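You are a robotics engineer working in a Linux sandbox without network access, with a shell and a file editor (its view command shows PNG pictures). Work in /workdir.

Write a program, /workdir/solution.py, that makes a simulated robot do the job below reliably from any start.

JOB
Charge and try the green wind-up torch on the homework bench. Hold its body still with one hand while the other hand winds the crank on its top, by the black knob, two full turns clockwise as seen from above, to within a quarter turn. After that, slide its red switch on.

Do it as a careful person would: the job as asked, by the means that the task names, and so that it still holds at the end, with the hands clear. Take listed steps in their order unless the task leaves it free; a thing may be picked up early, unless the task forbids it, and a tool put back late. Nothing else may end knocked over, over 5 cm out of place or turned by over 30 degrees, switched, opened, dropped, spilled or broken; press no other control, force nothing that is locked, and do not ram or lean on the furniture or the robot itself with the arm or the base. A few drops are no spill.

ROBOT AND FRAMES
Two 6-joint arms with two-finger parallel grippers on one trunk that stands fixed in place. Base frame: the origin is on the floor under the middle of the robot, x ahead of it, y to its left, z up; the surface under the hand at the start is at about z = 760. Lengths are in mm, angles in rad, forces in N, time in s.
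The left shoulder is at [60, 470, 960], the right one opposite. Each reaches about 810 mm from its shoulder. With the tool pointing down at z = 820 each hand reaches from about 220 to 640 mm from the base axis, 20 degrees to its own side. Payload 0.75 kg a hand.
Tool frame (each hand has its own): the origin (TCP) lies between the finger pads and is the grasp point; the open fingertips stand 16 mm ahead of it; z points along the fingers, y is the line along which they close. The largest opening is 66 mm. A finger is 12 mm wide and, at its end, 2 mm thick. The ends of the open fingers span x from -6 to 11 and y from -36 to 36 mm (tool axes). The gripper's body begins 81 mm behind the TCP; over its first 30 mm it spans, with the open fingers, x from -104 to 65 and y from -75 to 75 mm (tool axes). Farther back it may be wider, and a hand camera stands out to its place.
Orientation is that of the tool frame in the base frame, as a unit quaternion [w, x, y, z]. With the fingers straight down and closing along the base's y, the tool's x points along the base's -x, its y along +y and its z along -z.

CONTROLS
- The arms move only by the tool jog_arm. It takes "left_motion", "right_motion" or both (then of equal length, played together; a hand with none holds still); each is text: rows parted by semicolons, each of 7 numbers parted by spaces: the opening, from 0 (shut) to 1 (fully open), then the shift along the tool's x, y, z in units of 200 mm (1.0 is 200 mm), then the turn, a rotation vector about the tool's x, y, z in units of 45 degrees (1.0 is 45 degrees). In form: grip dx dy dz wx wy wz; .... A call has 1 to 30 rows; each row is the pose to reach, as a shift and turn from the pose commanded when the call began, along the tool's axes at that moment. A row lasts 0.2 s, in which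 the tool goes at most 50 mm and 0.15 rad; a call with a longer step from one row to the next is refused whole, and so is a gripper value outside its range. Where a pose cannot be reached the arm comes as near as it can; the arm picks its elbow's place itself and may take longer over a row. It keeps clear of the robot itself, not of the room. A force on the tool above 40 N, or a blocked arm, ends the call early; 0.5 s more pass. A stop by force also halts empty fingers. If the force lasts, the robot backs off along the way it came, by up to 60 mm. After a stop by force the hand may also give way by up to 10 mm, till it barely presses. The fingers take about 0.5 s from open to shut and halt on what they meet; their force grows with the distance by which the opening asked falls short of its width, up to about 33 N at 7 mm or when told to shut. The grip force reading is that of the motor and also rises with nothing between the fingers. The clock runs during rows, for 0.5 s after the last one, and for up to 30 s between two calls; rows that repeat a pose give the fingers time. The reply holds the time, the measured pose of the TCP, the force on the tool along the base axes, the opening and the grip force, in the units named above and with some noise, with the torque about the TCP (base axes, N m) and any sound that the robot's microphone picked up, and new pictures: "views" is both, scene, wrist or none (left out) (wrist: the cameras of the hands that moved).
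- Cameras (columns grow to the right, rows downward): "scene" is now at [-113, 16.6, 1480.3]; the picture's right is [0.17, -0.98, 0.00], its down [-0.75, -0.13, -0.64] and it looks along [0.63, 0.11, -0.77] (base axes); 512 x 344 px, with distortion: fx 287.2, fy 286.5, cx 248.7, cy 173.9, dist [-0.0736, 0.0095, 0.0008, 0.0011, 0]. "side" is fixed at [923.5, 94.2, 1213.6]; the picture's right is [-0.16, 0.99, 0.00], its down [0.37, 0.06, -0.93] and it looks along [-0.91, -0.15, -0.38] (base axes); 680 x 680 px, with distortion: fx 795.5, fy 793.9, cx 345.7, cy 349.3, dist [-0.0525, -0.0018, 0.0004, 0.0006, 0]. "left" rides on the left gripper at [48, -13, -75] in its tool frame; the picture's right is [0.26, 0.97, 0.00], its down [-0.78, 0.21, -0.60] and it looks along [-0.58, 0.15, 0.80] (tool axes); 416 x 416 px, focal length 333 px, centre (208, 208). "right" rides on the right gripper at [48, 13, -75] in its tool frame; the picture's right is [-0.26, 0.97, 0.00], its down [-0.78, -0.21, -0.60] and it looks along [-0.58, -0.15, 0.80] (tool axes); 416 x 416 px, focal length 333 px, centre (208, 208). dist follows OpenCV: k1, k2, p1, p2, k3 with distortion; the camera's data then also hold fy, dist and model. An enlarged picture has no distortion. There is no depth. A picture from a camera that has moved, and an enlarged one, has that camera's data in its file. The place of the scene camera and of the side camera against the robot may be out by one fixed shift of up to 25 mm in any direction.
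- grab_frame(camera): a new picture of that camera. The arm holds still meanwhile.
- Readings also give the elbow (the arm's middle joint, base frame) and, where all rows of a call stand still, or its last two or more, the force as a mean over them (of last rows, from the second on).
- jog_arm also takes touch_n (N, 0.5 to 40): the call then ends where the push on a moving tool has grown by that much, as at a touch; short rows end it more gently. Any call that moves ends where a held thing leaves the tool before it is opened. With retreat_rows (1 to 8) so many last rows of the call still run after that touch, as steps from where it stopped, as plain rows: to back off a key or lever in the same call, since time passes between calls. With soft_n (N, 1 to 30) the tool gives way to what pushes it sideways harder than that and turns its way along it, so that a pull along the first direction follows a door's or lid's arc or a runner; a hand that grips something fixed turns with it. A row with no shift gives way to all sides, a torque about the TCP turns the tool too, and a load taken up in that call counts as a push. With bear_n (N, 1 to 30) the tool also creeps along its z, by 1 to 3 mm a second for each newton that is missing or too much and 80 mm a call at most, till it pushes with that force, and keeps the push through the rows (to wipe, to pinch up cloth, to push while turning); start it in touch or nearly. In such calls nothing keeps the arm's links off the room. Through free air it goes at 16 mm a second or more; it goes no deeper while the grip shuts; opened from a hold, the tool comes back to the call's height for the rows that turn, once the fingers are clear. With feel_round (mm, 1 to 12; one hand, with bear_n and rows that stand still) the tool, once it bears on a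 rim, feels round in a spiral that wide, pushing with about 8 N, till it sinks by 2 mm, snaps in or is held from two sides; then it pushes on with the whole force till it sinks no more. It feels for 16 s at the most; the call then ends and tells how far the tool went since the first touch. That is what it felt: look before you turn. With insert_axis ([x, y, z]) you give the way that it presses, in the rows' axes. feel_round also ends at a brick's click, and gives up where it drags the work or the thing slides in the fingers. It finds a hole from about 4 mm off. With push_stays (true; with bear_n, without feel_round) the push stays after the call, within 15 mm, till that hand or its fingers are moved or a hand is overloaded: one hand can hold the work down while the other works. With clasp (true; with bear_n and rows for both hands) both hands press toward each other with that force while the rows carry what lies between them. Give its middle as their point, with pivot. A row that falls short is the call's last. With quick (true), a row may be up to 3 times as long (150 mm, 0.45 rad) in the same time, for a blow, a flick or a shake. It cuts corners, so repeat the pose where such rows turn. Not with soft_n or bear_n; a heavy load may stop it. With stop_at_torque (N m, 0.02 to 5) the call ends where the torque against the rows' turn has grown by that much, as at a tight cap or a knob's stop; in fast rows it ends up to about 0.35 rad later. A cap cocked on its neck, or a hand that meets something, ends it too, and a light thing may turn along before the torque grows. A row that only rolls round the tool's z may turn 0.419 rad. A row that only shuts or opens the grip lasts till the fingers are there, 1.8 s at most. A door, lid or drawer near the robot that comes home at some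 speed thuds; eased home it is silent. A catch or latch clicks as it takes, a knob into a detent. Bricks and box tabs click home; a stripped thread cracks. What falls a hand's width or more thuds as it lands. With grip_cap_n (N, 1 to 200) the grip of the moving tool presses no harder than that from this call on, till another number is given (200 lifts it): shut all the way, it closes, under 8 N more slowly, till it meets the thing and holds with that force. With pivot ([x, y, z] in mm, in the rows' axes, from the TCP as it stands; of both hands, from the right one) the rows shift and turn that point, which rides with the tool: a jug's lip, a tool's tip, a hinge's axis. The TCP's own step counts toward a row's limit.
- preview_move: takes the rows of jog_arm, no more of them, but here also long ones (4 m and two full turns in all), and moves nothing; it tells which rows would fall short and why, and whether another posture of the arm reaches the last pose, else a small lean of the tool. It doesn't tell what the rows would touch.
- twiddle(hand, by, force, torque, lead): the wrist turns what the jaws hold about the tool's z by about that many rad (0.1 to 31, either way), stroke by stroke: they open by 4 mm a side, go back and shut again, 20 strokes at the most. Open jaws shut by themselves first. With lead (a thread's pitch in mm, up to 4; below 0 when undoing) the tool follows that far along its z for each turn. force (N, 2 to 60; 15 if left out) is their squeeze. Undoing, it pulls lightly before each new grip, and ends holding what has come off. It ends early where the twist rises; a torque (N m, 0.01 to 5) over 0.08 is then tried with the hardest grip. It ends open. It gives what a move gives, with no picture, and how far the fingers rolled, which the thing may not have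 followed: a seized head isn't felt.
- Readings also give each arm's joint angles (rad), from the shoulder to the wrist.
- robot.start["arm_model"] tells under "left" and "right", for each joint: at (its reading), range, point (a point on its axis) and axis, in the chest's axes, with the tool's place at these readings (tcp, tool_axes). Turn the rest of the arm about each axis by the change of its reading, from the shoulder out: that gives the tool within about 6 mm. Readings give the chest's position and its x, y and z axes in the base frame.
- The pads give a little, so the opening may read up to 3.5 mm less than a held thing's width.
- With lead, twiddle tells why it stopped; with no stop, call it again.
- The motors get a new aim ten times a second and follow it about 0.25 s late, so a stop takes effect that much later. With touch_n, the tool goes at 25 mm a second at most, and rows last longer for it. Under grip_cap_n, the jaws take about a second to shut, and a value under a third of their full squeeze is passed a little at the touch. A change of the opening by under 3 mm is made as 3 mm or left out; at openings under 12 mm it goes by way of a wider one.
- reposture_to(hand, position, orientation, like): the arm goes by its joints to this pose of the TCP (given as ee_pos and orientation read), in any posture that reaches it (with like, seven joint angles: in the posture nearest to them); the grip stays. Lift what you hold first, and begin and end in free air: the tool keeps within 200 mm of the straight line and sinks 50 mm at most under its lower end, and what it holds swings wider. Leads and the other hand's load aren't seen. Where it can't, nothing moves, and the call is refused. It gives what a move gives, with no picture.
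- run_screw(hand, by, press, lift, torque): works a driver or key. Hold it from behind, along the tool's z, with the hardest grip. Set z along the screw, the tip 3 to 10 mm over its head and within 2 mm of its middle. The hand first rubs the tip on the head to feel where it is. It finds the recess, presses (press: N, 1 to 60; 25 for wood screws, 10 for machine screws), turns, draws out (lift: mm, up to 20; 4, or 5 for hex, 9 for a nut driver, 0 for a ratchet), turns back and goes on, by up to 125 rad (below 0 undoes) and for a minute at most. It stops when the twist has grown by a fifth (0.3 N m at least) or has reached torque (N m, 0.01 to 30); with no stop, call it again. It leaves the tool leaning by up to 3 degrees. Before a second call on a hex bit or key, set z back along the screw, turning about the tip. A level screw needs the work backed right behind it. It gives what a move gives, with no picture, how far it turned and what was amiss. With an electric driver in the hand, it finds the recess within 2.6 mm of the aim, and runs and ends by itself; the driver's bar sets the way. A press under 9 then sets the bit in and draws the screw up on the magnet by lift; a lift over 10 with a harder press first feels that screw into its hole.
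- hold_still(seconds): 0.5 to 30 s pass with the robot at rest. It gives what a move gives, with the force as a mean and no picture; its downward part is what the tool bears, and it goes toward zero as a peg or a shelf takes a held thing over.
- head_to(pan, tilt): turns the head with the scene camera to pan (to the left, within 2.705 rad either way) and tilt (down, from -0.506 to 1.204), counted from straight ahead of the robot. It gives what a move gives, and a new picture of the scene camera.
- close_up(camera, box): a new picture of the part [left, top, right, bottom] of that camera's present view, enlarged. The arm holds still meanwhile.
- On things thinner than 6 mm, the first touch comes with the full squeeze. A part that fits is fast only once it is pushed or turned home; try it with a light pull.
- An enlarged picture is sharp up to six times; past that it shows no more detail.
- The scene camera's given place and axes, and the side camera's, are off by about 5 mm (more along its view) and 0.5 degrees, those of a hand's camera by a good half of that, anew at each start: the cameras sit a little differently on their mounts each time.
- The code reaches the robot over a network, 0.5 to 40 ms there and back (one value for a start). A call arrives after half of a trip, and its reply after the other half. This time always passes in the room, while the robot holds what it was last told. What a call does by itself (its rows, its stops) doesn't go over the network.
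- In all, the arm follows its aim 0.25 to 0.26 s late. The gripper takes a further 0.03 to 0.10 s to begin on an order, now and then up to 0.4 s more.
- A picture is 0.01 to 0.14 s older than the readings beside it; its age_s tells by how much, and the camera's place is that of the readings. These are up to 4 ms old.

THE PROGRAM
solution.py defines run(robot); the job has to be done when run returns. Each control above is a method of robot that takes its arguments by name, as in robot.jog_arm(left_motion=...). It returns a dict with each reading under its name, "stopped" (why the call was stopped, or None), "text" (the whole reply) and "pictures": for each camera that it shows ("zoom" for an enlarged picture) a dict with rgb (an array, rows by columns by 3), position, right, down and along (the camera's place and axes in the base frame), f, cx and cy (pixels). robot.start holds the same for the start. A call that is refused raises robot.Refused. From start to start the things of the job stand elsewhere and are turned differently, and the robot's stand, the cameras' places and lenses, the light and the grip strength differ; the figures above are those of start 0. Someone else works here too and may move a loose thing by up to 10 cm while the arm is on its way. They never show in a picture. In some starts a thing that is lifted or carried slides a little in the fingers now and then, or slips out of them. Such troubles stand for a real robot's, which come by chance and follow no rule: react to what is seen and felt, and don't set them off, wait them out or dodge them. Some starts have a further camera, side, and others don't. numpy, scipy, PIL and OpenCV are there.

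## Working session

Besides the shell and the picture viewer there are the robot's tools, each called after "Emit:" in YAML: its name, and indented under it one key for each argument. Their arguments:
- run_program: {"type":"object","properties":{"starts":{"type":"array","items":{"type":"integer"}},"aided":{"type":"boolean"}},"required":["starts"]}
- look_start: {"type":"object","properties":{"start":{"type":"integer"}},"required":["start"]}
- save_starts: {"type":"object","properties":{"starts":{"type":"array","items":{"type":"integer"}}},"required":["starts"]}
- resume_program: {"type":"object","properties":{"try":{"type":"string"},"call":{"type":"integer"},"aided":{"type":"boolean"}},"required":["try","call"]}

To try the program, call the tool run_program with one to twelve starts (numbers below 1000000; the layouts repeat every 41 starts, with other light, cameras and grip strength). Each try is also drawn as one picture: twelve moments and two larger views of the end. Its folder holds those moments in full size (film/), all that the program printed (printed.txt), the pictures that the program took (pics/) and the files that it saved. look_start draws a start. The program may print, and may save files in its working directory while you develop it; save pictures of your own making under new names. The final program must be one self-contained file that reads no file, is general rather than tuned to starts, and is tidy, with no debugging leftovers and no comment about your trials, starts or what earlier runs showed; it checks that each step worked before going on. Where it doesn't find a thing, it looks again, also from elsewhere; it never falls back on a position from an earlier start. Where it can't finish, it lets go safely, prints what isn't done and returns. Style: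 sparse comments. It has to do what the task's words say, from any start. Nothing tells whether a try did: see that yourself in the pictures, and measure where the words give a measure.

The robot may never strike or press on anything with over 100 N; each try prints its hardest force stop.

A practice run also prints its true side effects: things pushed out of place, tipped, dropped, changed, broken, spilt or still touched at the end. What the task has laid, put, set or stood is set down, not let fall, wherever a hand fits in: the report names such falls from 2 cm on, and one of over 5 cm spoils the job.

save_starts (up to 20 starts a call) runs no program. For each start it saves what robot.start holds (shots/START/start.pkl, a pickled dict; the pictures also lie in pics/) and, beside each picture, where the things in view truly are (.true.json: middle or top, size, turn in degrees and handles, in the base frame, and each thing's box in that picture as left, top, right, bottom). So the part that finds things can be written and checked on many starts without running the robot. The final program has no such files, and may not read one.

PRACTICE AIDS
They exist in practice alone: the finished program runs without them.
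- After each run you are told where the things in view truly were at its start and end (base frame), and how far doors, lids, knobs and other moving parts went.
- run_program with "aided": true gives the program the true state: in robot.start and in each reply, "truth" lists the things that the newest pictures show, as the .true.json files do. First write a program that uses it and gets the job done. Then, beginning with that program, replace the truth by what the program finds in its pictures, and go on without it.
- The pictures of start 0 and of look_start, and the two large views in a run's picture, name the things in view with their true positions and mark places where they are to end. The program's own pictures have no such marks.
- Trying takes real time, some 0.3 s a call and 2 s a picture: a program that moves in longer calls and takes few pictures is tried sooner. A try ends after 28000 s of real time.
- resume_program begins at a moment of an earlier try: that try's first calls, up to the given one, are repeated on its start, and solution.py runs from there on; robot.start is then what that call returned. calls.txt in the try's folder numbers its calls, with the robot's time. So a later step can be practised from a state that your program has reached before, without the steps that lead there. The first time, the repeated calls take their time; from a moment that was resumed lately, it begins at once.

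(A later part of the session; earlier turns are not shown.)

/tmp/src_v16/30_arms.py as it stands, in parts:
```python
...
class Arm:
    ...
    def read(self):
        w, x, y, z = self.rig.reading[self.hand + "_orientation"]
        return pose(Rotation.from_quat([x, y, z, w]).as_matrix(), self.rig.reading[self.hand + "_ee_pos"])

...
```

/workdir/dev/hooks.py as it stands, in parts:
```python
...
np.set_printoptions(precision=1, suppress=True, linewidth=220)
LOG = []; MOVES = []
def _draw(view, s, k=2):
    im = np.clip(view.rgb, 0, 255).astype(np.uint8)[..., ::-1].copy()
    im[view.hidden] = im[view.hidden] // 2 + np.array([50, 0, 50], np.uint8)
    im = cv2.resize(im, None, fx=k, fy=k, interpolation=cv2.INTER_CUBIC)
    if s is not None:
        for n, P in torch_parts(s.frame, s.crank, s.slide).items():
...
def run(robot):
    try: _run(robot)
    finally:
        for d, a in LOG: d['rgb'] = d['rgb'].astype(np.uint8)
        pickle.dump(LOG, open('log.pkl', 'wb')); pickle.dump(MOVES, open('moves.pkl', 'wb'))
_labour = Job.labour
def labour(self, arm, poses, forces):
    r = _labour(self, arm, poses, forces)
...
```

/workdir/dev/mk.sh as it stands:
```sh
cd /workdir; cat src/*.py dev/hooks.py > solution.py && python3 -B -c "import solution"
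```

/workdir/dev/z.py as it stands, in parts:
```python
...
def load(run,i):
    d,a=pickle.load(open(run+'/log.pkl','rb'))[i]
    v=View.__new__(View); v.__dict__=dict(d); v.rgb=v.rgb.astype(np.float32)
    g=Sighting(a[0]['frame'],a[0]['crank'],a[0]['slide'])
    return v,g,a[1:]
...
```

Emit:
run_program:
  starts: [2,5,23,31]
  aided: true

```text
start 2: the program ran to its end; ended at 362 s after 312 calls; force stops 0; side effects: none; picture: runs/036_start2/film.png
truly, at the start (base frame, mm): wind-up torch middle [525.0, -38.0, 782.0], turned -118.0 degrees; torch crank middle [486.0, -61.0, 823.0], turned to 0.0 degrees (shut 0.0, open 360.0); wind-up torch switch middle [542.0, 3.0, 811.0], slid to 0.0 (shut 0.0, open 14.0); reading award middle [380.0, -350.0, 760.0], its own corners [[310.0, -458.0, 760.0], [458.0, -452.0, 760.0], [450.0, -242.0, 760.0], [302.0, -248.0, 760.0]], 100% lying open; rubber stamp middle [565.0, -190.0, 794.0], turned -85.0 degrees
truly, at the end (base frame, mm): wind-up torch middle [469.0, 14.0, 782.0], turned -100.0 degrees; torch crank middle [441.0, -13.0, 823.0], turned to 736.9 degrees (shut 0.0, open 360.0); wind-up torch switch middle [470.0, 44.0, 811.0], slid to 14.0 (shut 0.0, open 14.0); reading award middle [380.0, -350.0, 760.0], its own corners [[310.0, -458.0, 760.0], [458.0, -452.0, 760.0], [450.0, -242.0, 760.0], [302.0, -248.0, 760.0]], 100% lying open; battery tester key middle [555.0, 323.0, 779.0], slid to -0.0 (shut 0.0, open 2.0); big pink eraser middle [565.0, -485.0, 769.0], turned -82.0 degrees; calculator plus key middle [558.0, 478.0, 776.0], slid to -0.0 (shut 0.0, open 2.0); calculator equals key middle [557.0, 504.0, 776.0], slid to -0.0 (shut 0.0, open 2.0); battery tester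 middle [575.0, 355.0, 775.0], turned -90.0 degrees; calculator zero key middle [555.0, 530.0, 776.0], slid to -0.0 (shut 0.0, open 2.0); calculator minus key middle [584.0, 479.0, 776.0], slid to -0.0 (shut 0.0, open 2.0); calculator clear key middle [554.0, 556.0, 776.0], slid to -0.0 (shut 0.0, open 2.0); calculator three key middle [583.0, 505.0, 776.0], slid to -0.0 (shut 0.0, open 2.0); rubber stamp middle [565.0, -190.0, 794.0], turned -85.0 degrees; hundreds rod bottom bead middle [545.0, -605.0, 781.0], slid to -0.0 (shut 0.0, open 23.0); reading log pad middle [620.0, -345.0, 764.0], turned -92.0 degrees
truly, parts that move: torch crank turns from 0 (shut) to 360 (open) degrees: 0 at the start, 0 to 736.9 on the way, 736.9 at the end; wind-up torch switch slides from 0 (shut) to 14 (open) mm: 0 at the start, 0 to 14 on the way, 14 at the end; battery tester key slides from 0 (shut) to 2 (open) mm: -0 at the start, -0 to -0 on the way, -0 at the end; calculator plus key slides from 0 (shut) to 2 (open) mm: -0 at the start, -0 to -0 on the way, -0 at the end; calculator equals key slides from 0 (shut) to 2 (open) mm: -0 at the start, -0 to -0 on the way, -0 at the end; calculator zero key slides from 0 (shut) to 2 (open) mm: -0 at the start, -0 to -0 on the way, -0 at the end; calculator minus key slides from 0 (shut) to 2 (open) mm: -0 at the start, -0 to -0 on the way, -0 at the end; calculator clear key slides from 0 (shut) to 2 (open) mm: -0 at the start, -0 to -0 on the way, -0 at the end
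 travel 11.9  T [469.0, 14.0, 782.0] yaw -100.0 tilt 0 crank 736.9 sw 14.0
  l t=340.9 rows=1 tool=[479.3  62.3 823.7] lag=[  0  15   1 -10  -3   3] F=[12.9, -9.9, 0.1] gap=3.8/0.1   T [469.0, 14.0, 782.0] yaw -100.0 tilt 0 crank 736.9 sw 14.0
  r t=340.9 rows=1 tool=[452.4 -55.4 784.7] lag=[  0 -52 -17  27  -1 -18] F=[-1.5, 0.3, 19.2] gap=54.9/31.9   T [469.0, 14.0, 782.0] yaw -100.0 tilt 0 crank 736.9 sw 14.0
  l t=342.4 rows=5 tool=[477.9  83.9 845.1] lag=[-3 36 -7 -5 -7  1] F=[18.5, -14.2, -5.7] gap=3.8/0.3   T [469.0, 14.0, 782.0] yaw -100.0 tilt 0 crank 736.9 sw 14.0
  l t=344.3 rows=3 tool=[478.   84.9 846.1] lag=[-2 33 -7 -2 -4 -1] F=[17.8, -13.1, -4.0] gap=66.1/0.1   T [469.0, 14.0, 782.0] yaw -100.0 tilt 0 crank 736.9 sw 14.0
  l t=345.3 rows=2 tool=[477.2  84.  868.8] lag=[ 2 32 10 -3 -6  0] F=[-2.2, 2.5, -8.0] gap=66.1/0.1   T [469.0, 14.0, 782.0] yaw -100.0 tilt 0 crank 736.9 sw 14.0
FIT 47 [467.6  13.  760.9] yaw -102.7 tilt [0.3 0.3] crank -102.8 slide 13.6 [52, 16, 33, 0, 0] [52, 25, 35, 0, 0] [0.2 0.1 0.6 0.4 0.8 0.2 4.  0.4] g 0.88 0.00 0.2s
    corr left [-0.5 -3.6  1.9] [ 0.1 -0.7  0.2]
>> let_go
>> release left
  l t=346.4 rows=2 tool=[476.4  83.3 889.1] lag=[ 1 36  7 -3 -6  0] F=[-2.9, 2.4, -8.8] gap=66.1/0.0   T [469.0, 14.0, 782.0] yaw -100.0 tilt 0 crank 736.9 sw 14.0
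  l t=350.6 rows=18 tool=[ 297.2  382.2 1086.6] lag=[ 11  12  -9 -15  -2   8] F=[11.3, -4.8, 5.7] gap=66.1/0.1   T [469.0, 14.0, 782.0] yaw -100.0 tilt 0 crank 736.9 sw 14.0
>> release right
  r t=351.5 rows=1 tool=[452.3 -55.4 784.9] lag=[-1 11  1  1  3  3] F=[6.2, 2.8, -2.0] gap=54.9/31.2   T [469.0, 14.0, 782.0] yaw -100.0 tilt 0 crank 736.9 sw 14.0
  r t=352.9 rows=3 tool=[452.3 -55.4 785. ] lag=[ 0 10  3  5 -1  0] F=[2.3, 0.2, -1.4] gap=65.8/0.0   T [469.0, 14.0, 782.0] yaw -100.0 tilt 0 crank 736.9 sw 14.0
  r t=354.6 rows=6 tool=[450.3 -67.4 822.4] lag=[  4  35 -13  -6   0   5] F=[14.3, 10.8, -9.6] gap=65.8/0.1   T [469.0, 14.0, 782.0] yaw -100.0 tilt 0 crank 736.9 sw 14.0
  r t=355.9 rows=4 tool=[450.5 -67.5 869.1] lag=[ 3 36 11  5 -5 -4] F=[-2.2, -1.5, -9.2] gap=65.8/0.1   T [469.0, 14.0, 782.0] yaw -100.0 tilt 0 crank 736.9 sw 14.0
  r t=356.9 rows=2 tool=[452.3 -67.  890.4] lag=[ 3 40  3 -2 -4  6] F=[-1.3, -1.2, -9.6] gap=65.8/0.2   T [469.0, 14.0, 782.0] yaw -100.0 tilt 0 crank 736.9 sw 14.0
  r t=362.4 rows=18 tool=[ 295.3 -380.5 1084.1] lag=[-6 14 -4 14 -4 -1] F=[13.3, 3.7, 5.6] gap=65.8/0.2   T [469.0, 14.0, 782.0] yaw -100.0 tilt 0 crank 736.9 sw 14.0

start 5: the program ran to its end; ended at 246 s after 235 calls; force stops 0; side effects: none; picture: runs/036_start5/film.png
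truly, at the start (base frame, mm): wind-up torch middle [379.0, -461.0, 782.0], turned -39.0 degrees; torch crank middle [394.0, -503.0, 823.0], turned to 0.0 degrees (shut 0.0, open 360.0); wind-up torch switch middle [342.0, -437.0, 811.0], slid to 0.0 (shut 0.0, open 14.0); rubber stamp middle [371.0, -569.0, 794.0], turned -130.0 degrees; reading award middle [127.0, -552.0, 760.0], its own corners [[2.0, -578.0, 760.0], [110.0, -679.0, 760.0], [253.0, -525.0, 760.0], [145.0, -424.0, 760.0]], 100% lying open
truly, at the end (base frame, mm): wind-up torch middle [464.0, -176.0, 782.0], turned -49.0 degrees; torch crank middle [471.0, -220.0, 823.0], turned to -0.1 degrees (shut 0.0, open 360.0); wind-up torch switch middle [432.0, -146.0, 811.0], slid to 0.0 (shut 0.0, open 14.0); rubber stamp middle [371.0, -569.0, 794.0], turned -130.0 degrees; reading award middle [127.0, -552.0, 760.0], its own corners [[2.0, -578.0, 760.0], [110.0, -679.0, 760.0], [253.0, -525.0, 760.0], [145.0, -424.0, 760.0]], 100% lying open; red ink pad middle [421.0, -640.0, 766.0], turned -135.0 degrees
truly, parts that move: torch crank turns from 0 (shut) to 360 (open) degrees: 0 at the start, -0.1 to 0 on the way, -0.1 at the end; wind-up torch switch slides from 0 (shut) to 14 (open) mm: 0 at the start, 0 to 0 on the way, 0 at the end; label maker power key slides from 0 (shut) to 2 (open) mm: -0 at the start, -0 to -0 on the way, -0 at the end; bench right drawer slides from 0 (shut) to 328 (open) mm: 0 at the start, 0 to 0 on the way, 0 at the end; label maker delete key slides from 0 (shut) to 2 (open) mm: -0 at the start, -0 to -0 on the way, -0 at the end; label maker u key slides from 0 (shut) to 2 (open) mm: -0 at the start, -0 to -0 on the way, -0 at the end; label maker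 l key slides from 0 (shut) to 2 (open) mm: -0 at the start, -0 to -0 on the way, -0 at the end; label maker print key slides from 0 (shut) to 2 (open) mm: -0 at the start, -0 to -0 on the way, -0 at the end
14] [101, 51, 17, 0, 14] [0.1 0.1 0.1 0.2 0.1 0.1 0.8 0.2] g 0.94 0.00 0.2s
    corr right [ 6.5 -5.1  1.9] [1.  0.6 0. ]
  r t=229.6 rows=5 tool=[ 464.4 -176.8  817.2] lag=[-2 49  9 -3  2  3] F=[-0.7, -1.1, -12.9] gap=54.8/21.6   T [460.0, -177.0, 810.0] yaw -49.0 tilt 1 crank -0.1 sw -0.0
  r t=230.5 rows=2 tool=[ 463.9 -177.6  816.9] lag=[ 0 45 -4  0  5  3] F=[14.5, 12.5, -10.1] gap=54.8/21.0   T [459.0, -178.0, 809.0] yaw -49.0 tilt 1 crank -0.1 sw -0.0
  r t=231.4 rows=2 tool=[ 465.8 -177.   821.9] lag=[ 0 48 11  1  2  2] F=[-1.5, 0.0, -13.0] gap=54.8/21.5   T [461.0, -177.0, 814.0] yaw -49.0 tilt 0 crank -0.1 sw -0.0
FIT 59 [ 467.7 -181.2  792. ] yaw -45.0 tilt [-0.   0.2] crank -90.4 slide 0.3 [84, 33, 17, 0, 14] [101, 52, 17, 0, 14] [0.2 0.1 0.1 0.2 0.1 0.1 0.9 0.2] g 0.94 0.00 0.2s
    SUNK 0
  r t=232.5 rows=2 tool=[ 467.5 -176.1  804.7] lag=[0 7 6 0 5 5] F=[-14.8, -14.0, -0.1] gap=54.8/21.2   T [463.0, -176.0, 797.0] yaw -49.0 tilt 0 crank -0.1 sw -0.0
FIT 60 [ 469.5 -180.4  774.8] yaw -45.1 tilt [0.1 0.3] crank -90.4 slide 0.2 [87, 38, 16, 0, 14] [101, 52, 16, 0, 14] [0.1 0.  0.1 0.2 0.1 0.1 0.9 0.2] g 0.95 0.00 0.2s
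    SUNK 0
  r t=234.0 rows=4 tool=[ 468.1 -176.2  789.8] lag=[ -3  -6 -12   7  19  -4] F=[5.0, 6.6, 12.7] gap=54.8/20.9   T [464.0, -176.0, 783.0] yaw -49.0 tilt 0 crank -0.1 sw 0.0
>> release right
  r t=234.7 rows=1 tool=[ 468.1 -176.1  789.9] lag=[-2 23  3 -1  4  4] F=[-4.6, -2.7, -4.6] gap=54.8/20.7   T [464.0, -176.0, 783.0] yaw -49.0 tilt 0 crank -0.1 sw 0.0
  r t=236.0 rows=3 tool=[ 468.  -175.8  790.2] lag=[-2 22  3  2  3  2] F=[-4.3, -3.1, -3.4] gap=65.7/0.0   T [464.0, -176.0, 782.0] yaw -49.0 tilt 0 crank -0.1 sw 0.0
  r t=237.5 rows=5 tool=[ 469.6 -174.6  834.4] lag=[-1 39  7 -8  5  6] F=[-1.1, -1.6, -9.2] gap=65.7/0.2   T [464.0, -176.0, 782.0] yaw -49.0 tilt 0 crank -0.1 sw 0.0
  r t=238.7 rows=3 tool=[ 470.4 -174.   869.7] lag=[-2 41  3 -7  5  7] F=[-0.5, -0.5, -8.3] gap=65.7/0.0   T [464.0, -176.0, 782.0] yaw -49.0 tilt 0 crank -0.1 sw 0.0
Not done: the crank is not wound two turns and the switch is not on (the torch could not be taken hold of).
>> let_go
>> release left
>> release right
  r t=239.6 rows=2 tool=[ 470.3 -174.   889.5] lag=[-2 41  5 -7  3  6] F=[-1.5, -1.7, -9.7] gap=65.7/0.1   T [464.0, -176.0, 782.0] yaw -49.0 tilt 0 crank -0.1 sw 0.0
  r t=246.1 rows=21 tool=[ 297.6 -379.6 1087. ] lag=[ 0 17 -7 -1  0 -5] F=[10.4, 4.6, 4.0] gap=65.7/0.1   T [464.0, -176.0, 782.0] yaw -49.0 tilt 0 crank -0.1 sw 0.0

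start 23: the program ran to its end; ended at 322 s after 276 calls; force stops 0; side effects: none; picture: runs/036_start23/film.png
truly, at the start (base frame, mm): wind-up torch middle [508.0, -29.0, 782.0], turned -101.0 degrees; torch crank middle [477.0, -62.0, 823.0], turned to 0.0 degrees (shut 0.0, open 360.0); wind-up torch switch middle [512.0, 15.0, 811.0], slid to 0.0 (shut 0.0, open 14.0)
truly, at the end (base frame, mm): wind-up torch middle [495.0, 15.0, 782.0], turned -97.0 degrees; torch crank middle [467.0, -19.0, 823.0], turned to 724.9 degrees (shut 0.0, open 360.0); wind-up torch switch middle [494.0, 44.0, 811.0], slid to 14.0 (shut 0.0, open 14.0); reading award middle [530.0, -450.0, 760.0], its own corners [[460.0, -558.0, 760.0], [608.0, -552.0, 760.0], [600.0, -343.0, 760.0], [452.0, -348.0, 760.0]], 100% lying open
truly, parts that move: torch crank turns from 0 (shut) to 360 (open) degrees: 0 at the start, 0 to 724.9 on the way, 724.9 at the end; wind-up torch switch slides from 0 (shut) to 14 (open) mm: 0 at the start, 0 to 14 on the way, 14 at the end; battery tester key slides from 0 (shut) to 2 (open) mm: -0 at the start, -0 to -0 on the way, -0 at the end; bench left drawer slides from 0 (shut) to 328 (open) mm: 0 at the start, 0 to 0 on the way, 0 at the end; bench right drawer slides from 0 (shut) to 328 (open) mm: 0 at the start, 0 to 0 on the way, 0 at the end; calculator plus key slides from 0 (shut) to 2 (open) mm: -0 at the start, -0 to -0 on the way, -0 at the end; calculator minus key slides from 0 (shut) to 2 (open) mm: -0 at the start, -0 to -0 on the way, -0 at the end; calculator equals key slides from 0 (shut) to 2 (open) mm: -0 at the start, -0 to -0 on the way, -0 at the end
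 -97.8 travel 13.0  T [494.0, 15.0, 782.0] yaw -97.0 tilt 0 crank 724.9 sw 14.0
  l t=300.4 rows=1 tool=[497.2  64.  823.8] lag=[ 0 14  0 -7 -1  4] F=[14.3, -8.9, -1.2] gap=2.4/0.0   T [494.0, 15.0, 782.0] yaw -97.0 tilt 0 crank 724.9 sw 14.0
  r t=300.4 rows=1 tool=[478.6 -57.  784.3] lag=[  1 -52 -30  19   7  -5] F=[9.7, 3.4, 21.3] gap=55.0/32.9   T [494.0, 15.0, 782.0] yaw -97.0 tilt 0 crank 724.9 sw 14.0
  l t=301.9 rows=5 tool=[493.3  85.4 848. ] lag=[ -3  31   1  -6 -14   0] F=[21.7, -14.9, -4.5] gap=2.4/0.1   T [495.0, 15.0, 782.0] yaw -97.0 tilt 0 crank 724.9 sw 14.0
  l t=304.2 rows=3 tool=[493.1  85.6 848.2] lag=[-3 32 -3 -3 -8 -3] F=[1.6, -0.1, 0.9] gap=66.0/0.2   T [495.0, 15.0, 782.0] yaw -97.0 tilt 0 crank 724.9 sw 14.0
  l t=305.2 rows=2 tool=[491.8  87.8 865.8] lag=[  0  39   7 -13   0   6] F=[-2.6, 1.2, -8.5] gap=66.0/0.1   T [495.0, 15.0, 782.0] yaw -97.0 tilt 0 crank 724.9 sw 14.0
FIT 42 [487.5  15.3 760.7] yaw -97.9 tilt [0.2 0.3] crank -89.8 slide 14.1 [53, 18, 36, 0, 0] [53, 26, 36, 0, 0] [0.2 0.1 0.6 0.4 0.8 0.2 4.  0.4] g 0.85 0.00 0.2s
    corr left [-6.9 -1.5  4.7] [-0.3 -1.8 -0.3]
>> let_go
>> release left
  l t=306.3 rows=2 tool=[491.5  87.8 890.1] lag=[  1  39   7 -13   1   7] F=[-3.7, 1.3, -9.0] gap=66.0/0.1   T [495.0, 15.0, 782.0] yaw -97.0 tilt 0 crank 724.9 sw 14.0
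  l t=310.6 rows=19 tool=[ 299.5  383.3 1088.4] lag=[ 13  12  -3 -20  -4  10] F=[11.9, -3.9, 5.5] gap=66.0/0.1   T [495.0, 15.0, 782.0] yaw -97.0 tilt 0 crank 724.9 sw 14.0
>> release right
  r t=311.6 rows=1 tool=[478.4 -56.9 784.5] lag=[ 0 11 -3 10  8 -6] F=[-6.0, -6.0, 2.1] gap=55.0/32.8   T [495.0, 15.0, 782.0] yaw -97.0 tilt 0 crank 724.9 sw 14.0
  r t=312.9 rows=3 tool=[479.2 -56.9 783.9] lag=[ 3 11 -6 -6  0 10] F=[-0.2, 0.7, 0.2] gap=65.9/0.1   T [495.0, 15.0, 782.0] yaw -97.0 tilt 0 crank 724.9 sw 14.0
  r t=314.4 rows=5 tool=[478.7 -68.4 818.2] lag=[  3  35 -11   5  -3  -5] F=[15.3, 11.4, -9.3] gap=65.9/0.0   T [495.0, 15.0, 782.0] yaw -97.0 tilt 0 crank 724.9 sw 14.0
  r t=315.7 rows=4 tool=[478.4 -68.7 868.5] lag=[ 3 38 -2 -1  1  4] F=[-2.1, -0.7, -8.8] gap=65.9/0.1   T [495.0, 15.0, 782.0] yaw -97.0 tilt 0 crank 724.9 sw 14.0
  r t=316.6 rows=2 tool=[478.4 -69.5 889.6] lag=[ 2 36  2 -1 -2  3] F=[-2.8, -0.9, -7.9] gap=65.9/0.0   T [495.0, 15.0, 782.0] yaw -97.0 tilt 0 crank 724.9 sw 14.0
  r t=322.0 rows=17 tool=[ 295.9 -380.5 1085.1] lag=[-3 11 -5 10 -1 -2] F=[12.2, 5.2, 5.0] gap=65.9/0.2   T [495.0, 15.0, 782.0] yaw -97.0 tilt 0 crank 724.9 sw 14.0

start 31: the program ran to its end; ended at 419 s after 363 calls; force stops 5, the hardest at 40 N; side effects: none; picture: runs/036_start31/film.png
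truly, at the start (base frame, mm): wind-up torch middle [525.0, -27.0, 782.0], turned -15.0 degrees; torch crank middle [556.0, -59.0, 823.0], turned to 0.0 degrees (shut 0.0, open 360.0); wind-up torch switch middle [482.0, -19.0, 811.0], slid to 0.0 (shut 0.0, open 14.0); reading award middle [480.0, -400.0, 760.0], its own corners [[410.0, -508.0, 760.0], [558.0, -502.0, 760.0], [550.0, -292.0, 760.0], [402.0, -298.0, 760.0]], 100% lying open; rubber stamp middle [665.0, -240.0, 794.0], turned -85.0 degrees; reading log pad middle [720.0, -395.0, 764.0], turned -92.0 degrees; red ink pad middle [750.0, -255.0, 766.0], turned -90.0 degrees; bench right drawer middle [573.0, -404.0, 647.0], slid to 0.0 (shut 0.0, open 328.0); battery tester key middle [655.0, 273.0, 779.0], slid to -0.0 (shut 0.0, open 2.0); big pink eraser middle [665.0, -535.0, 769.0], turned -82.0 degrees
truly, at the end (base frame, mm): wind-up torch middle [462.0, 15.0, 782.0], turned -104.0 degrees; torch crank middle [432.0, -11.0, 823.0], turned to 734.5 degrees (shut 0.0, open 360.0); wind-up torch switch middle [466.0, 44.0, 811.0], slid to 14.0 (shut 0.0, open 14.0); reading award middle [480.0, -400.0, 760.0], its own corners [[410.0, -508.0, 760.0], [558.0, -502.0, 760.0], [550.0, -292.0, 760.0], [402.0, -298.0, 760.0]], 100% lying open
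truly, parts that move: torch crank turns from 0 (shut) to 360 (open) degrees: 0 at the start, -0.3 to 734.5 on the way, 734.5 at the end; wind-up torch switch slides from 0 (shut) to 14 (open) mm: 0 at the start, 0 to 14 on the way, 14 at the end; bench right drawer slides from 0 (shut) to 328 (open) mm: 0 at the start, 0 to 0 on the way, 0 at the end; battery tester key slides from 0 (shut) to 2 (open) mm: -0 at the start, -0 to -0 on the way, -0 at the end; bench left drawer slides from 0 (shut) to 328 (open) mm: 0 at the start, 0 to 0 on the way, 0 at the end
9 travel 14.9  T [462.0, 15.0, 782.0] yaw -104.0 tilt 0 crank 734.5 sw 14.0
  l t=398.5 rows=1 tool=[475.2  55.8 825.1] lag=[-4  9  6 -2 -6  1] F=[13.0, -7.7, 0.3] gap=2.0/0.0   T [462.0, 15.0, 782.0] yaw -104.0 tilt 0 crank 734.5 sw 14.0
  r t=398.5 rows=1 tool=[450.7 -62.6 783.1] lag=[  2 -45 -30  12   2  -1] F=[6.5, 6.8, 18.6] gap=54.8/28.0   T [462.0, 15.0, 782.0] yaw -104.0 tilt 0 crank 734.5 sw 14.0
  l t=400.1 rows=5 tool=[475.   77.1 850.6] lag=[-9 33 -3 -2 -8 -1] F=[19.1, -13.1, -6.1] gap=2.0/0.1   T [462.0, 15.0, 782.0] yaw -104.0 tilt 0 crank 734.5 sw 14.0
  l t=401.6 rows=3 tool=[474.2  78.6 851.1] lag=[-7 30 -1  0 -1 -2] F=[6.1, -4.1, -5.6] gap=65.7/0.0   T [462.0, 15.0, 782.0] yaw -104.0 tilt 0 crank 734.5 sw 14.0
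  l t=402.6 rows=2 tool=[474.   79.5 867.6] lag=[-4 38  5 -8  0  8] F=[0.2, -0.8, -8.4] gap=65.7/0.0   T [462.0, 15.0, 782.0] yaw -104.0 tilt 0 crank 734.5 sw 14.0
FIT 63 [464.2   8.7 761.2] yaw -101.8 tilt [-0.1  0.5] crank -100.7 slide 14.2 [51, 17, 33, 0, 0] [51, 26, 36, 0, 0] [0.2 0.1 0.6 0.4 0.8 0.2 4.  0.4] g 0.88 0.00 0.2s
    corr left [-5.2 -8.2 -0.4] [ 3.8 -1.4  1.6]
>> let_go
>> release left
  l t=403.8 rows=2 tool=[474.2  79.4 889.9] lag=[-3 39  5 -8  1 10] F=[-0.4, -1.2, -8.9] gap=65.7/0.0   T [462.0, 15.0, 782.0] yaw -104.0 tilt 0 crank 734.5 sw 14.0
  l t=407.9 rows=18 tool=[ 297.7  383.2 1086.2] lag=[  3   7   4 -11  -9   6] F=[10.9, -3.6, 5.1] gap=65.7/0.1   T [462.0, 15.0, 782.0] yaw -104.0 tilt 0 crank 734.5 sw 14.0
>> release right
  r t=408.9 rows=1 tool=[450.3 -62.6 783.2] lag=[ 1 16 -7 -5  6  3] F=[5.2, 3.9, -0.9] gap=54.8/28.2   T [462.0, 15.0, 783.0] yaw -104.0 tilt 0 crank 734.5 sw 14.0
  r t=410.0 rows=3 tool=[450.3 -62.7 783.2] lag=[ 1 16 -6 -1  4 -6] F=[4.8, 3.4, -1.3] gap=65.7/0.0   T [462.0, 15.0, 782.0] yaw -104.0 tilt 0 crank 734.5 sw 14.0
  r t=411.6 rows=5 tool=[449.2 -72.9 820.2] lag=[  3  41 -16  -4   0   0] F=[11.4, 10.6, -9.2] gap=65.7/0.0   T [462.0, 15.0, 782.0] yaw -104.0 tilt 0 crank 734.5 sw 14.0
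  r t=412.9 rows=4 tool=[447.7 -73.9 869.2] lag=[ 2 39  4  2 -1 -6] F=[-0.9, 0.6, -8.1] gap=65.7/0.0   T [462.0, 15.0, 782.0] yaw -104.0 tilt 0 crank 734.5 sw 14.0
  r t=413.9 rows=2 tool=[447.8 -73.6 890.9] lag=[  2  38   5   9   0 -11] F=[-1.0, -0.1, -8.6] gap=65.7/0.0   T [462.0, 15.0, 782.0] yaw -104.0 tilt 0 crank 734.5 sw 14.0
  r t=419.0 rows=16 tool=[ 297.8 -382.5 1081.6] lag=[-2 17 -4  7 -8 -4] F=[10.4, 5.6, 3.5] gap=65.7/0.1   T [462.0, 15.0, 782.0] yaw -104.0 tilt 0 crank 734.5 sw 14.0
```

View /workdir/runs/036_start5/film.png

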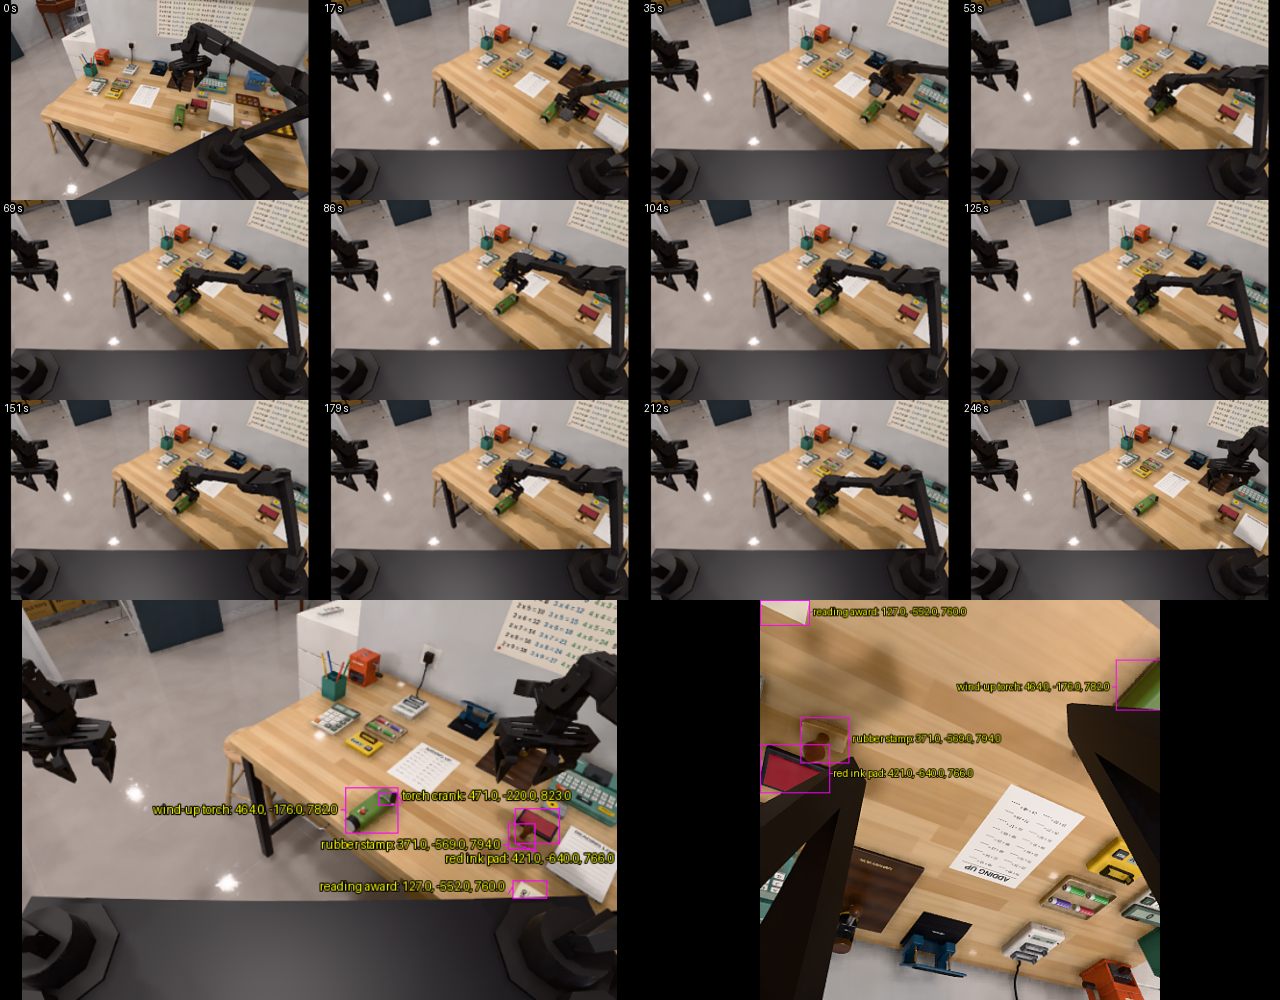

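```bash
cd /workdir && python3 - <<'E'
p='dev/hooks.py'; s=open(p).read()
s=s.replace("LOG = []; MOVES = []","""LOG = []; MOVES = []
import builtins
_OUT = []
def print(*a):
    t = ' '.join(str(x) for x in a); _OUT.append(t)
    if t.startswith(('!!', 'Not done')): builtins.print(len(_OUT), t[:150])""")
s=s.replace("    finally:\n","    finally:\n        open('log.txt', 'w').write('\\n'.join(_OUT) + '\\n')\n")
open(p,'w').write(s)
E
for s in 2 23 31; do echo == $s; grep -n -E "^>> (carry|survey|inspect|wind|change|switch)|!!|SUNK|BIAS|force" runs/036_start$s/printed.txt | cut -c1-170; done
```

```text
== 2
3:>> survey
5:>> inspect right [52.9 -0.  26.2]/-180/45
25:>> carry right [470.  20. 760.]/-100/0
32:    SUNK 23.617406246559742
39:>> inspect right [52.9 -0.  26.2]/-180/45
58:>> carry right [470.  20. 760.]/-100/0
65:    SUNK 0.028229123350972163
68:    SUNK 0
77:>> inspect left [-45.5  -0.   27.1]/0/40
101:>> wind right
102:>> inspect right [71.5 -0.  47.1]/-180/40
122:    BIAS right [-2.5  0.1  1.  -0.8 -0.5  0.6] 4
404:>> change_hands left right
409:>> inspect right [71.5 -0.  27.1]/-180/40
435:>> switch_on left
== 23
3:>> survey
5:>> inspect right [52.9 -0.  26.2]/-180/45
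22:>> carry right [500.  20. 760.]/-100/0
29:    SUNK 0
32:    SUNK 0
41:>> inspect left [-45.5  -0.   27.1]/0/40
61:>> wind right
62:>> inspect right [71.5 -0.  47.1]/-180/40
82:    BIAS right [ 0.2  0.2  0.3 -3.  -0.3 -0.8] 4
356:>> change_hands left right
361:>> inspect right [71.5 -0.  27.1]/-180/40
386:>> switch_on left
== 31
3:>> survey
5:>> inspect left [-18.4   0.   32.2]/-180/-40
22:>> carry left [470. -40. 760.]/-80/0
24:!! NOSIGHT
30:    SUNK 0
31:  l t=30.3 rows=7 tool=[498.7 -13.4 797.6] lag=[0 0 0 0 0 0] F=[-13.3, 19.7, 2.3] gap=54.8/27.8 stopped in row 6 (left hand): the force on the tool passed its limit at
33:    SUNK 0
40:>> inspect left [-16.5   0.   32.7]/-180/-30
58:>> carry left [470.  20. 760.]/-100/0
62:  l t=53.6 rows=2 tool=[500.7 -20.2 797.2] lag=[0 0 0 0 0 0] F=[-8.3, 9.2, -2.5] gap=54.8/27.9 stopped in row 2 (left hand): the force on the tool passed its limit at 
64:    SUNK 0
65:  l t=54.9 rows=8 tool=[501.9 -14.8 796.8] lag=[0 0 0 0 0 0] F=[-18.7, 21.8, 0.1] gap=54.8/27.6 stopped in row 3 (left hand): the force on the tool passed its limit at
67:    SUNK 1.0054059707337493
74:>> inspect left [-16.5   0.   32.7]/-180/-30
92:>> carry left [470.  20. 760.]/-100/0
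97:  l t=79.5 rows=2 tool=[494.9 -12.7 803. ] lag=[0 0 0 0 0 0] F=[-14.8, 17.1, -2.6] gap=54.8/28.2 stopped in row 2 (left hand): the force on the tool passed its limit a
99:    SUNK 0
100:  l t=80.8 rows=8 tool=[496.9  -8.4 796.8] lag=[0 0 0 0 0 0] F=[-16.8, 20.0, -0.2] gap=54.8/27.9 stopped in row 3 (left hand): the force on the tool passed its limit 
102:    SUNK 0.6766860894967427
109:>> inspect left [-16.5   0.   32.7]/-180/-30
129:>> carry left [470.  20. 760.]/-100/0
136:    SUNK 0
139:    SUNK 0
142:    SUNK 0.12479442845272401
145:    SUNK 0
152:>> inspect left [-45.5  -0.   27.1]/0/40
173:>> wind right
174:>> inspect right [71.5 -0.  47.1]/-180/40
194:    BIAS right [-0.7  0.5  0.6  0.1 -0.9  1.3] 4
481:>> change_hands left right
486:>> inspect right [71.5 -0.  27.1]/-180/40
512:>> switch_on left
```

```bash
cd /workdir && sed -n '5,34p;58,68p;129,146p' runs/036_start31/printed.txt | cut -c1-330 | sed 's/  T \[/ [/; s/crank -\?0.[0-9] sw.*//' ; python3 -B - <<'E'
import pickle,numpy as np
M=pickle.load(open('/workdir/runs/036_start31/moves.pkl','rb'))
for m in M[8:18]:
    r=m['reply']; print(r['t'],np.round(r['left_joint angles'],2),r['left_contact_force'],r['stopped'])
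E
```

```text
>> inspect left [-18.4   0.   32.2]/-180/-40
  l t=13.6 rows=17 tool=[416.7  -1.9 894.4] lag=[  1 -16  12   0   7   3] F=[-7.2, 14.8, 3.2] gap=66.0/0.1  [525.0, -27.0, 782.0] yaw -15.0 tilt 0 
  l t=14.5 rows=2 tool=[421.3   6.5 902.1] lag=[ -6  28  -3   5   9 -11] F=[8.0, -18.7, -3.9] gap=66.0/0.1  [525.0, -27.0, 782.0] yaw -15.0 tilt 0 
  l t=15.5 rows=2 tool=[415.5  -3.  896.5] lag=[  0 -14   7   1   2  -2] F=[-7.8, 16.7, 0.5] gap=66.0/0.1  [525.0, -27.0, 782.0] yaw -15.0 tilt 0 
    LAGS left [[-6, -14, -3, 5, 2, -2], [0, 28, 7, 1, 9, -8]]
FIT 1 [526.4 -20.6 751.2] yaw -14.1 tilt [ 1.8 -0.3] crank -91.4 slide -0.0 [47, 24, 0, 28, 10] [47, 24, 0, 29, 10] [0.7 0.1 0.4 0.3 0.3 0.1 2.3 0.5] g 0.92 0.00 0.2s
    corr left [-4.4  0.7  5.2] [-0.3 -1.8 -0. ]
>> grasp left [-18.4   0.   32.2]/-180/-40
  l t=18.2 rows=9 tool=[509.3 -14.  870.6] lag=[ -2 -20  23   4 -10  -5] F=[-15.0, 20.9, 1.3] gap=66.0/0.0  [525.0, -27.0, 782.0] yaw -15.0 tilt 0 
FIT 2 [525.2 -22.8 761.3] yaw -14.5 tilt [0.3 0.2] crank -89.3 slide 0.0 [42, 0, 0, 23, 18] [42, 0, 0, 35, 28] [0.6 0.1 0.3 0.2 0.4 0.2 1.4 0.5] g 0.96 0.00 0.2s
    corr left [-5.1  0.3  3.8] [-0.1 -2.1 -0. ]
  l t=19.4 rows=2 tool=[508.5 -18.6 872.6] lag=[  1 -13   9   0  -1  -6] F=[-15.7, 22.6, 0.5] gap=66.0/0.1  [525.0, -27.0, 782.0] yaw -15.0 tilt 0 
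  l t=20.7 rows=4 tool=[506.5 -19.3 830.3] lag=[  0 -13  -5  -4   9  -5] F=[2.8, -3.8, 4.7] gap=66.0/0.0  [525.0, -27.0, 782.0] yaw -15.0 tilt 0 
FIT 3 [524.  -21.6 760.6] yaw -14.4 tilt [-0.6  0.2] crank -87.3 slide -0.1 [71, 52, 0, 20, 17] [76, 63, 0, 53, 29] [0.4 0.  0.1 0.1 0.1 0.1 1.2 0.4] g 0.89 0.00 0.2s
    corr left [-4.3  0.   3.4] [ 0.2 -1.5 -0. ]
  l t=22.5 rows=5 tool=[506.4 -16.8 792.1] lag=[  3 -12  -9 -13  14  12] F=[1.9, -3.6, 5.6] gap=66.0/0.0  [525.0, -27.0, 782.0] yaw -15.0 tilt 0 
  l t=23.9 rows=3 tool=[506.2 -16.7 791.3] lag=[  3 -13  -5 -12   8  11] F=[-7.0, 12.9, 7.4] gap=54.8/28.2  [525.0, -27.0, 782.0] yaw -15.0 tilt 0 
>> carry left [470. -40. 760.]/-80/0
FIT 4 None
!! NOSIGHT
  l t=25.7 rows=5 tool=[502.2 -14.  809.1] lag=[ 0 50  8 -4  8 -5] F=[1.1, 0.4, -11.8] gap=54.8/27.8  [521.0, -24.0, 800.0] yaw -15.0 tilt 1 
  l t=26.6 rows=2 tool=[504.6 -16.  812.1] lag=[ -3  49   5 -13  11   3] F=[8.5, -13.3, -12.9] gap=54.8/27.6  [524.0, -26.0, 803.0] yaw -15.0 tilt 1 
  l t=27.6 rows=2 tool=[504.7 -14.6 821.2] lag=[-3 47  2 -8 -2 -3] F=[18.1, -24.4, -11.4] gap=54.8/28.3  [524.0, -25.0, 812.0] yaw -15.0 tilt 0 
  l t=28.5 rows=2 tool=[504.9 -15.8 824.1] lag=[-3 45 15 -3  0 -5] F=[-0.2, -0.2, -13.1] gap=54.8/28.2  [524.0, -26.0, 815.0] yaw -15.0 tilt 0 
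FIT 5 None
    SUNK 0
  l t=30.3 rows=7 tool=[498.7 -13.4 797.6] lag=[0 0 0 0 0 0] F=[-13.3, 19.7, 2.3] gap=54.8/27.8 stopped in row 6 (left hand): the force on the tool passed its limit at 40 N (the readings are from after the stop); the commanded pose is now the measured one ['stopped in row 6 (left hand): the force on the tool passed its limit at 
FIT 6 None
    SUNK 0
  l t=31.7 rows=3 tool=[503.3 -16.8 792.1] lag=[ -2  -3 -22   8  14  -5] F=[3.8, -4.3, 7.0] gap=54.8/28.0  [520.0, -30.0, 783.0] yaw -24.0 tilt 1 
>> carry left [470.  20. 760.]/-100/0
FIT 10 [521.9 -31.5 759.8] yaw -23.6 tilt [-0.8 -0.1] crank -97.3 slide 0.4 [43, 39, 0, 44, 12] [81, 73, 0, 70, 35] [0.2 0.1 0.  0.1 0.1 0.1 1.  0.3] g 0.86 0.00 0.2s
    corr left [-5.5 -1.1  2.2] [ 0.5 -1.7 -0. ]
  l t=52.8 rows=5 tool=[502.6 -20.8 800.2] lag=[-2 87 -7 -4  6  3] F=[19.8, -25.1, -18.9] gap=54.8/27.9  [520.0, -29.0, 790.0] yaw -24.0 tilt 2 
  l t=53.6 rows=2 tool=[500.7 -20.2 797.2] lag=[0 0 0 0 0 0] F=[-8.3, 9.2, -2.5] gap=54.8/27.9 stopped in row 2 (left hand): the force on the tool passed its limit at 40 N (the readings are from after the stop); the commanded pose is now the measured one ['stopped in row 2 (left hand): the force on the tool passed its limit at 4
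FIT 11 [515.6 -25.6 765.3] yaw -23.8 tilt [ 1.6 -1.7] crank -92.9 slide 0.5 [52, 40, 0, 44, 13] [78, 73, 0, 70, 35] [0.2 0.1 0.  0.1 0.1 0.1 1.  0.3] g 0.88 0.01 0.2s
    SUNK 0
  l t=54.9 rows=8 tool=[501.9 -14.8 796.8] lag=[0 0 0 0 0 0] F=[-18.7, 21.8, 0.1] gap=54.8/27.6 stopped in row 3 (left hand): the force on the tool passed its limit at 40 N (the readings are from after the stop); the commanded pose is now the measured one ['stopped in row 3 (left hand): the force on the tool passed its limit at 
FIT 12 [516.6 -21.7 764.4] yaw -26.8 tilt [-0.4 -0.7] crank -97.3 slide 0.3 [52, 45, 0, 38, 18] [83, 74, 0, 68, 34] [0.2 0.  0.  0.1 0.1 0.1 0.9 0.3] g 0.90 0.01 0.2s
    SUNK 1.0054059707337493
  l t=56.1 rows=2 tool=[500.6 -16.  791.8] lag=[ -3  42 -20   7   9  -6] F=[18.9, -22.8, -5.1] gap=54.8/28.1  [517.0, -26.0, 783.0] yaw -28.0 tilt 0 
>> carry left [470.  20. 760.]/-100/0
FIT 22 [511.4 -15.4 760.7] yaw -31.1 tilt [-0.9 -0.1] crank -88.8 slide 0.9 [56, 37, 0, 42, 5] [86, 72, 2, 70, 35] [0.1 0.1 0.1 0.1 0.1 0.1 1.  0.2] g 0.89 0.04 0.2s
    corr left [-7.  -1.9  1. ] [ 0.5 -1.3 -0. ]
  l t=105.4 rows=5 tool=[492.8  -4.2 812.4] lag=[-3 52 17  1 -5  0] F=[1.6, -1.1, -13.8] gap=54.8/28.0  [513.0, -15.0, 806.0] yaw -31.0 tilt 1 
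  l t=106.4 rows=2 tool=[493.7  -5.1 815.7] lag=[-4 50  9  3  5 -3] F=[0.2, 1.4, -12.2] gap=54.8/28.0  [514.0, -16.0, 809.0] yaw -31.0 tilt 1 
  l t=107.3 rows=2 tool=[493.9  -6.2 821.8] lag=[-4 49  6  0  1 -5] F=[20.5, -24.9, -9.1] gap=54.8/27.9  [514.0, -17.0, 815.0] yaw -32.0 tilt 0 
FIT 23 [510.2 -15.6 792.6] yaw -31.1 tilt [ 0.3 -0. ] crank -90.0 slide 0.6 [49, 36, 0, 47, 12] [85, 72, 1, 69, 35] [0.1 0.1 0.1 0.1 0.1 0.1 0.9 0.2] g 0.89 0.07 0.2s
    SUNK 0
  l t=110.0 rows=8 tool=[485.   11.5 808.6] lag=[-6 48  5 -2 -9  7] F=[18.3, -18.3, -12.8] gap=54.8/27.7  [498.0, -5.0, 800.0] yaw -57.0 tilt 1 
FIT 24 [495.8  -3.9 779.3] yaw -56.7 tilt [-0.3  0.3] crank -88.0 slide 0.0 [56, 40, 0, 57, 15] [87, 73, 1, 69, 35] [0.1 0.1 0.  0.1 0.1 0.1 0.8 0.3] g 0.87 0.05 0.2s
    SUNK 0
  l t=112.1 rows=7 tool=[478.4  27.5 804.7] lag=[-5 -4 13  7 -7 -2] F=[-13.3, 10.4, 1.3] gap=54.8/28.1  [485.0, 10.0, 794.0] yaw -79.0 tilt 1 
FIT 25 [482.6   9.8 775. ] yaw -78.4 tilt [ 0.1 -0.2] crank -88.9 slide -0.1 [61, 41, 0, 57, 7] [86, 73, 1, 69, 35] [0.1 0.1 0.1 0.1 0.1 0.1 0.9 0.2] g 0.92 0.04 0.2s
    SUNK 0.12479442845272401
  l t=114.3 rows=7 tool=[471.2  38.7 804.6] lag=[ -7  -6  19   3 -10   1] F=[-19.9, 14.6, -0.6] gap=54.8/28.6  [472.0, 23.0, 793.0] yaw -101.0 tilt 2 
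FIT 26 [468.2  21.  775.3] yaw -100.5 tilt [0.4 0. ] crank -85.7 slide -0.6 [64, 47, 0, 0, 20] [86, 74, 1, 68, 35] [0.1 0.1 0.1 0.1 0.1 0.1 2.  0.2] g 0.93 0.08 0.2s
    SUNK 0
  l t=115.9 rows=4 tool=[473.3  37.3 793.5] lag=[ -6 -20   0   4   7   2] F=[-8.9, 7.4, 10.8] gap=54.8/28.0  [473.0, 21.0, 783.0] yaw -101.0 tilt 0 
22.5 [ 0.94  1.02  0.    0.96 -0.64  0.71  1.08] [1.9, -3.6, 5.6] None
23.9 [ 0.94  1.02  0.    0.96 -0.64  0.71  1.08] [-7.0, 12.9, 7.4] None
25.7 [ 0.94  0.99  0.    0.96 -0.59  0.77  1.02] [1.1, 0.4, -11.8] None
26.6 [ 0.94  0.99  0.    0.96 -0.6   0.76  1.02] [8.5, -13.3, -12.9] None
27.6 [ 0.94  0.96  0.    0.97 -0.6   0.76  1.04] [18.1, -24.4, -11.4] None
28.5 [ 0.94  0.96  0.    0.96 -0.59  0.76  1.02] [-0.2, -0.2, -13.1] None
30.3 [ 0.92  0.95  0.    1.08 -0.55  0.6   0.89] [-13.3, 19.7, 2.3] stopped in row 6 (left hand): the force on the tool passed its limit at 40 N (the readings are from after the stop); the commanded pose is now the measured one
31.7 [ 0.92  0.97  0.    1.08 -0.63  0.55  0.96] [3.8, -4.3, 7.0] None
32.5 [ 0.92  0.97  0.    1.07 -0.64  0.55  0.96] [-9.7, 14.5, -0.3] None
33.8 [ 0.92  0.97  0.    1.07 -0.65  0.55  0.96] [-5.3, 8.7, -0.8] None
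```

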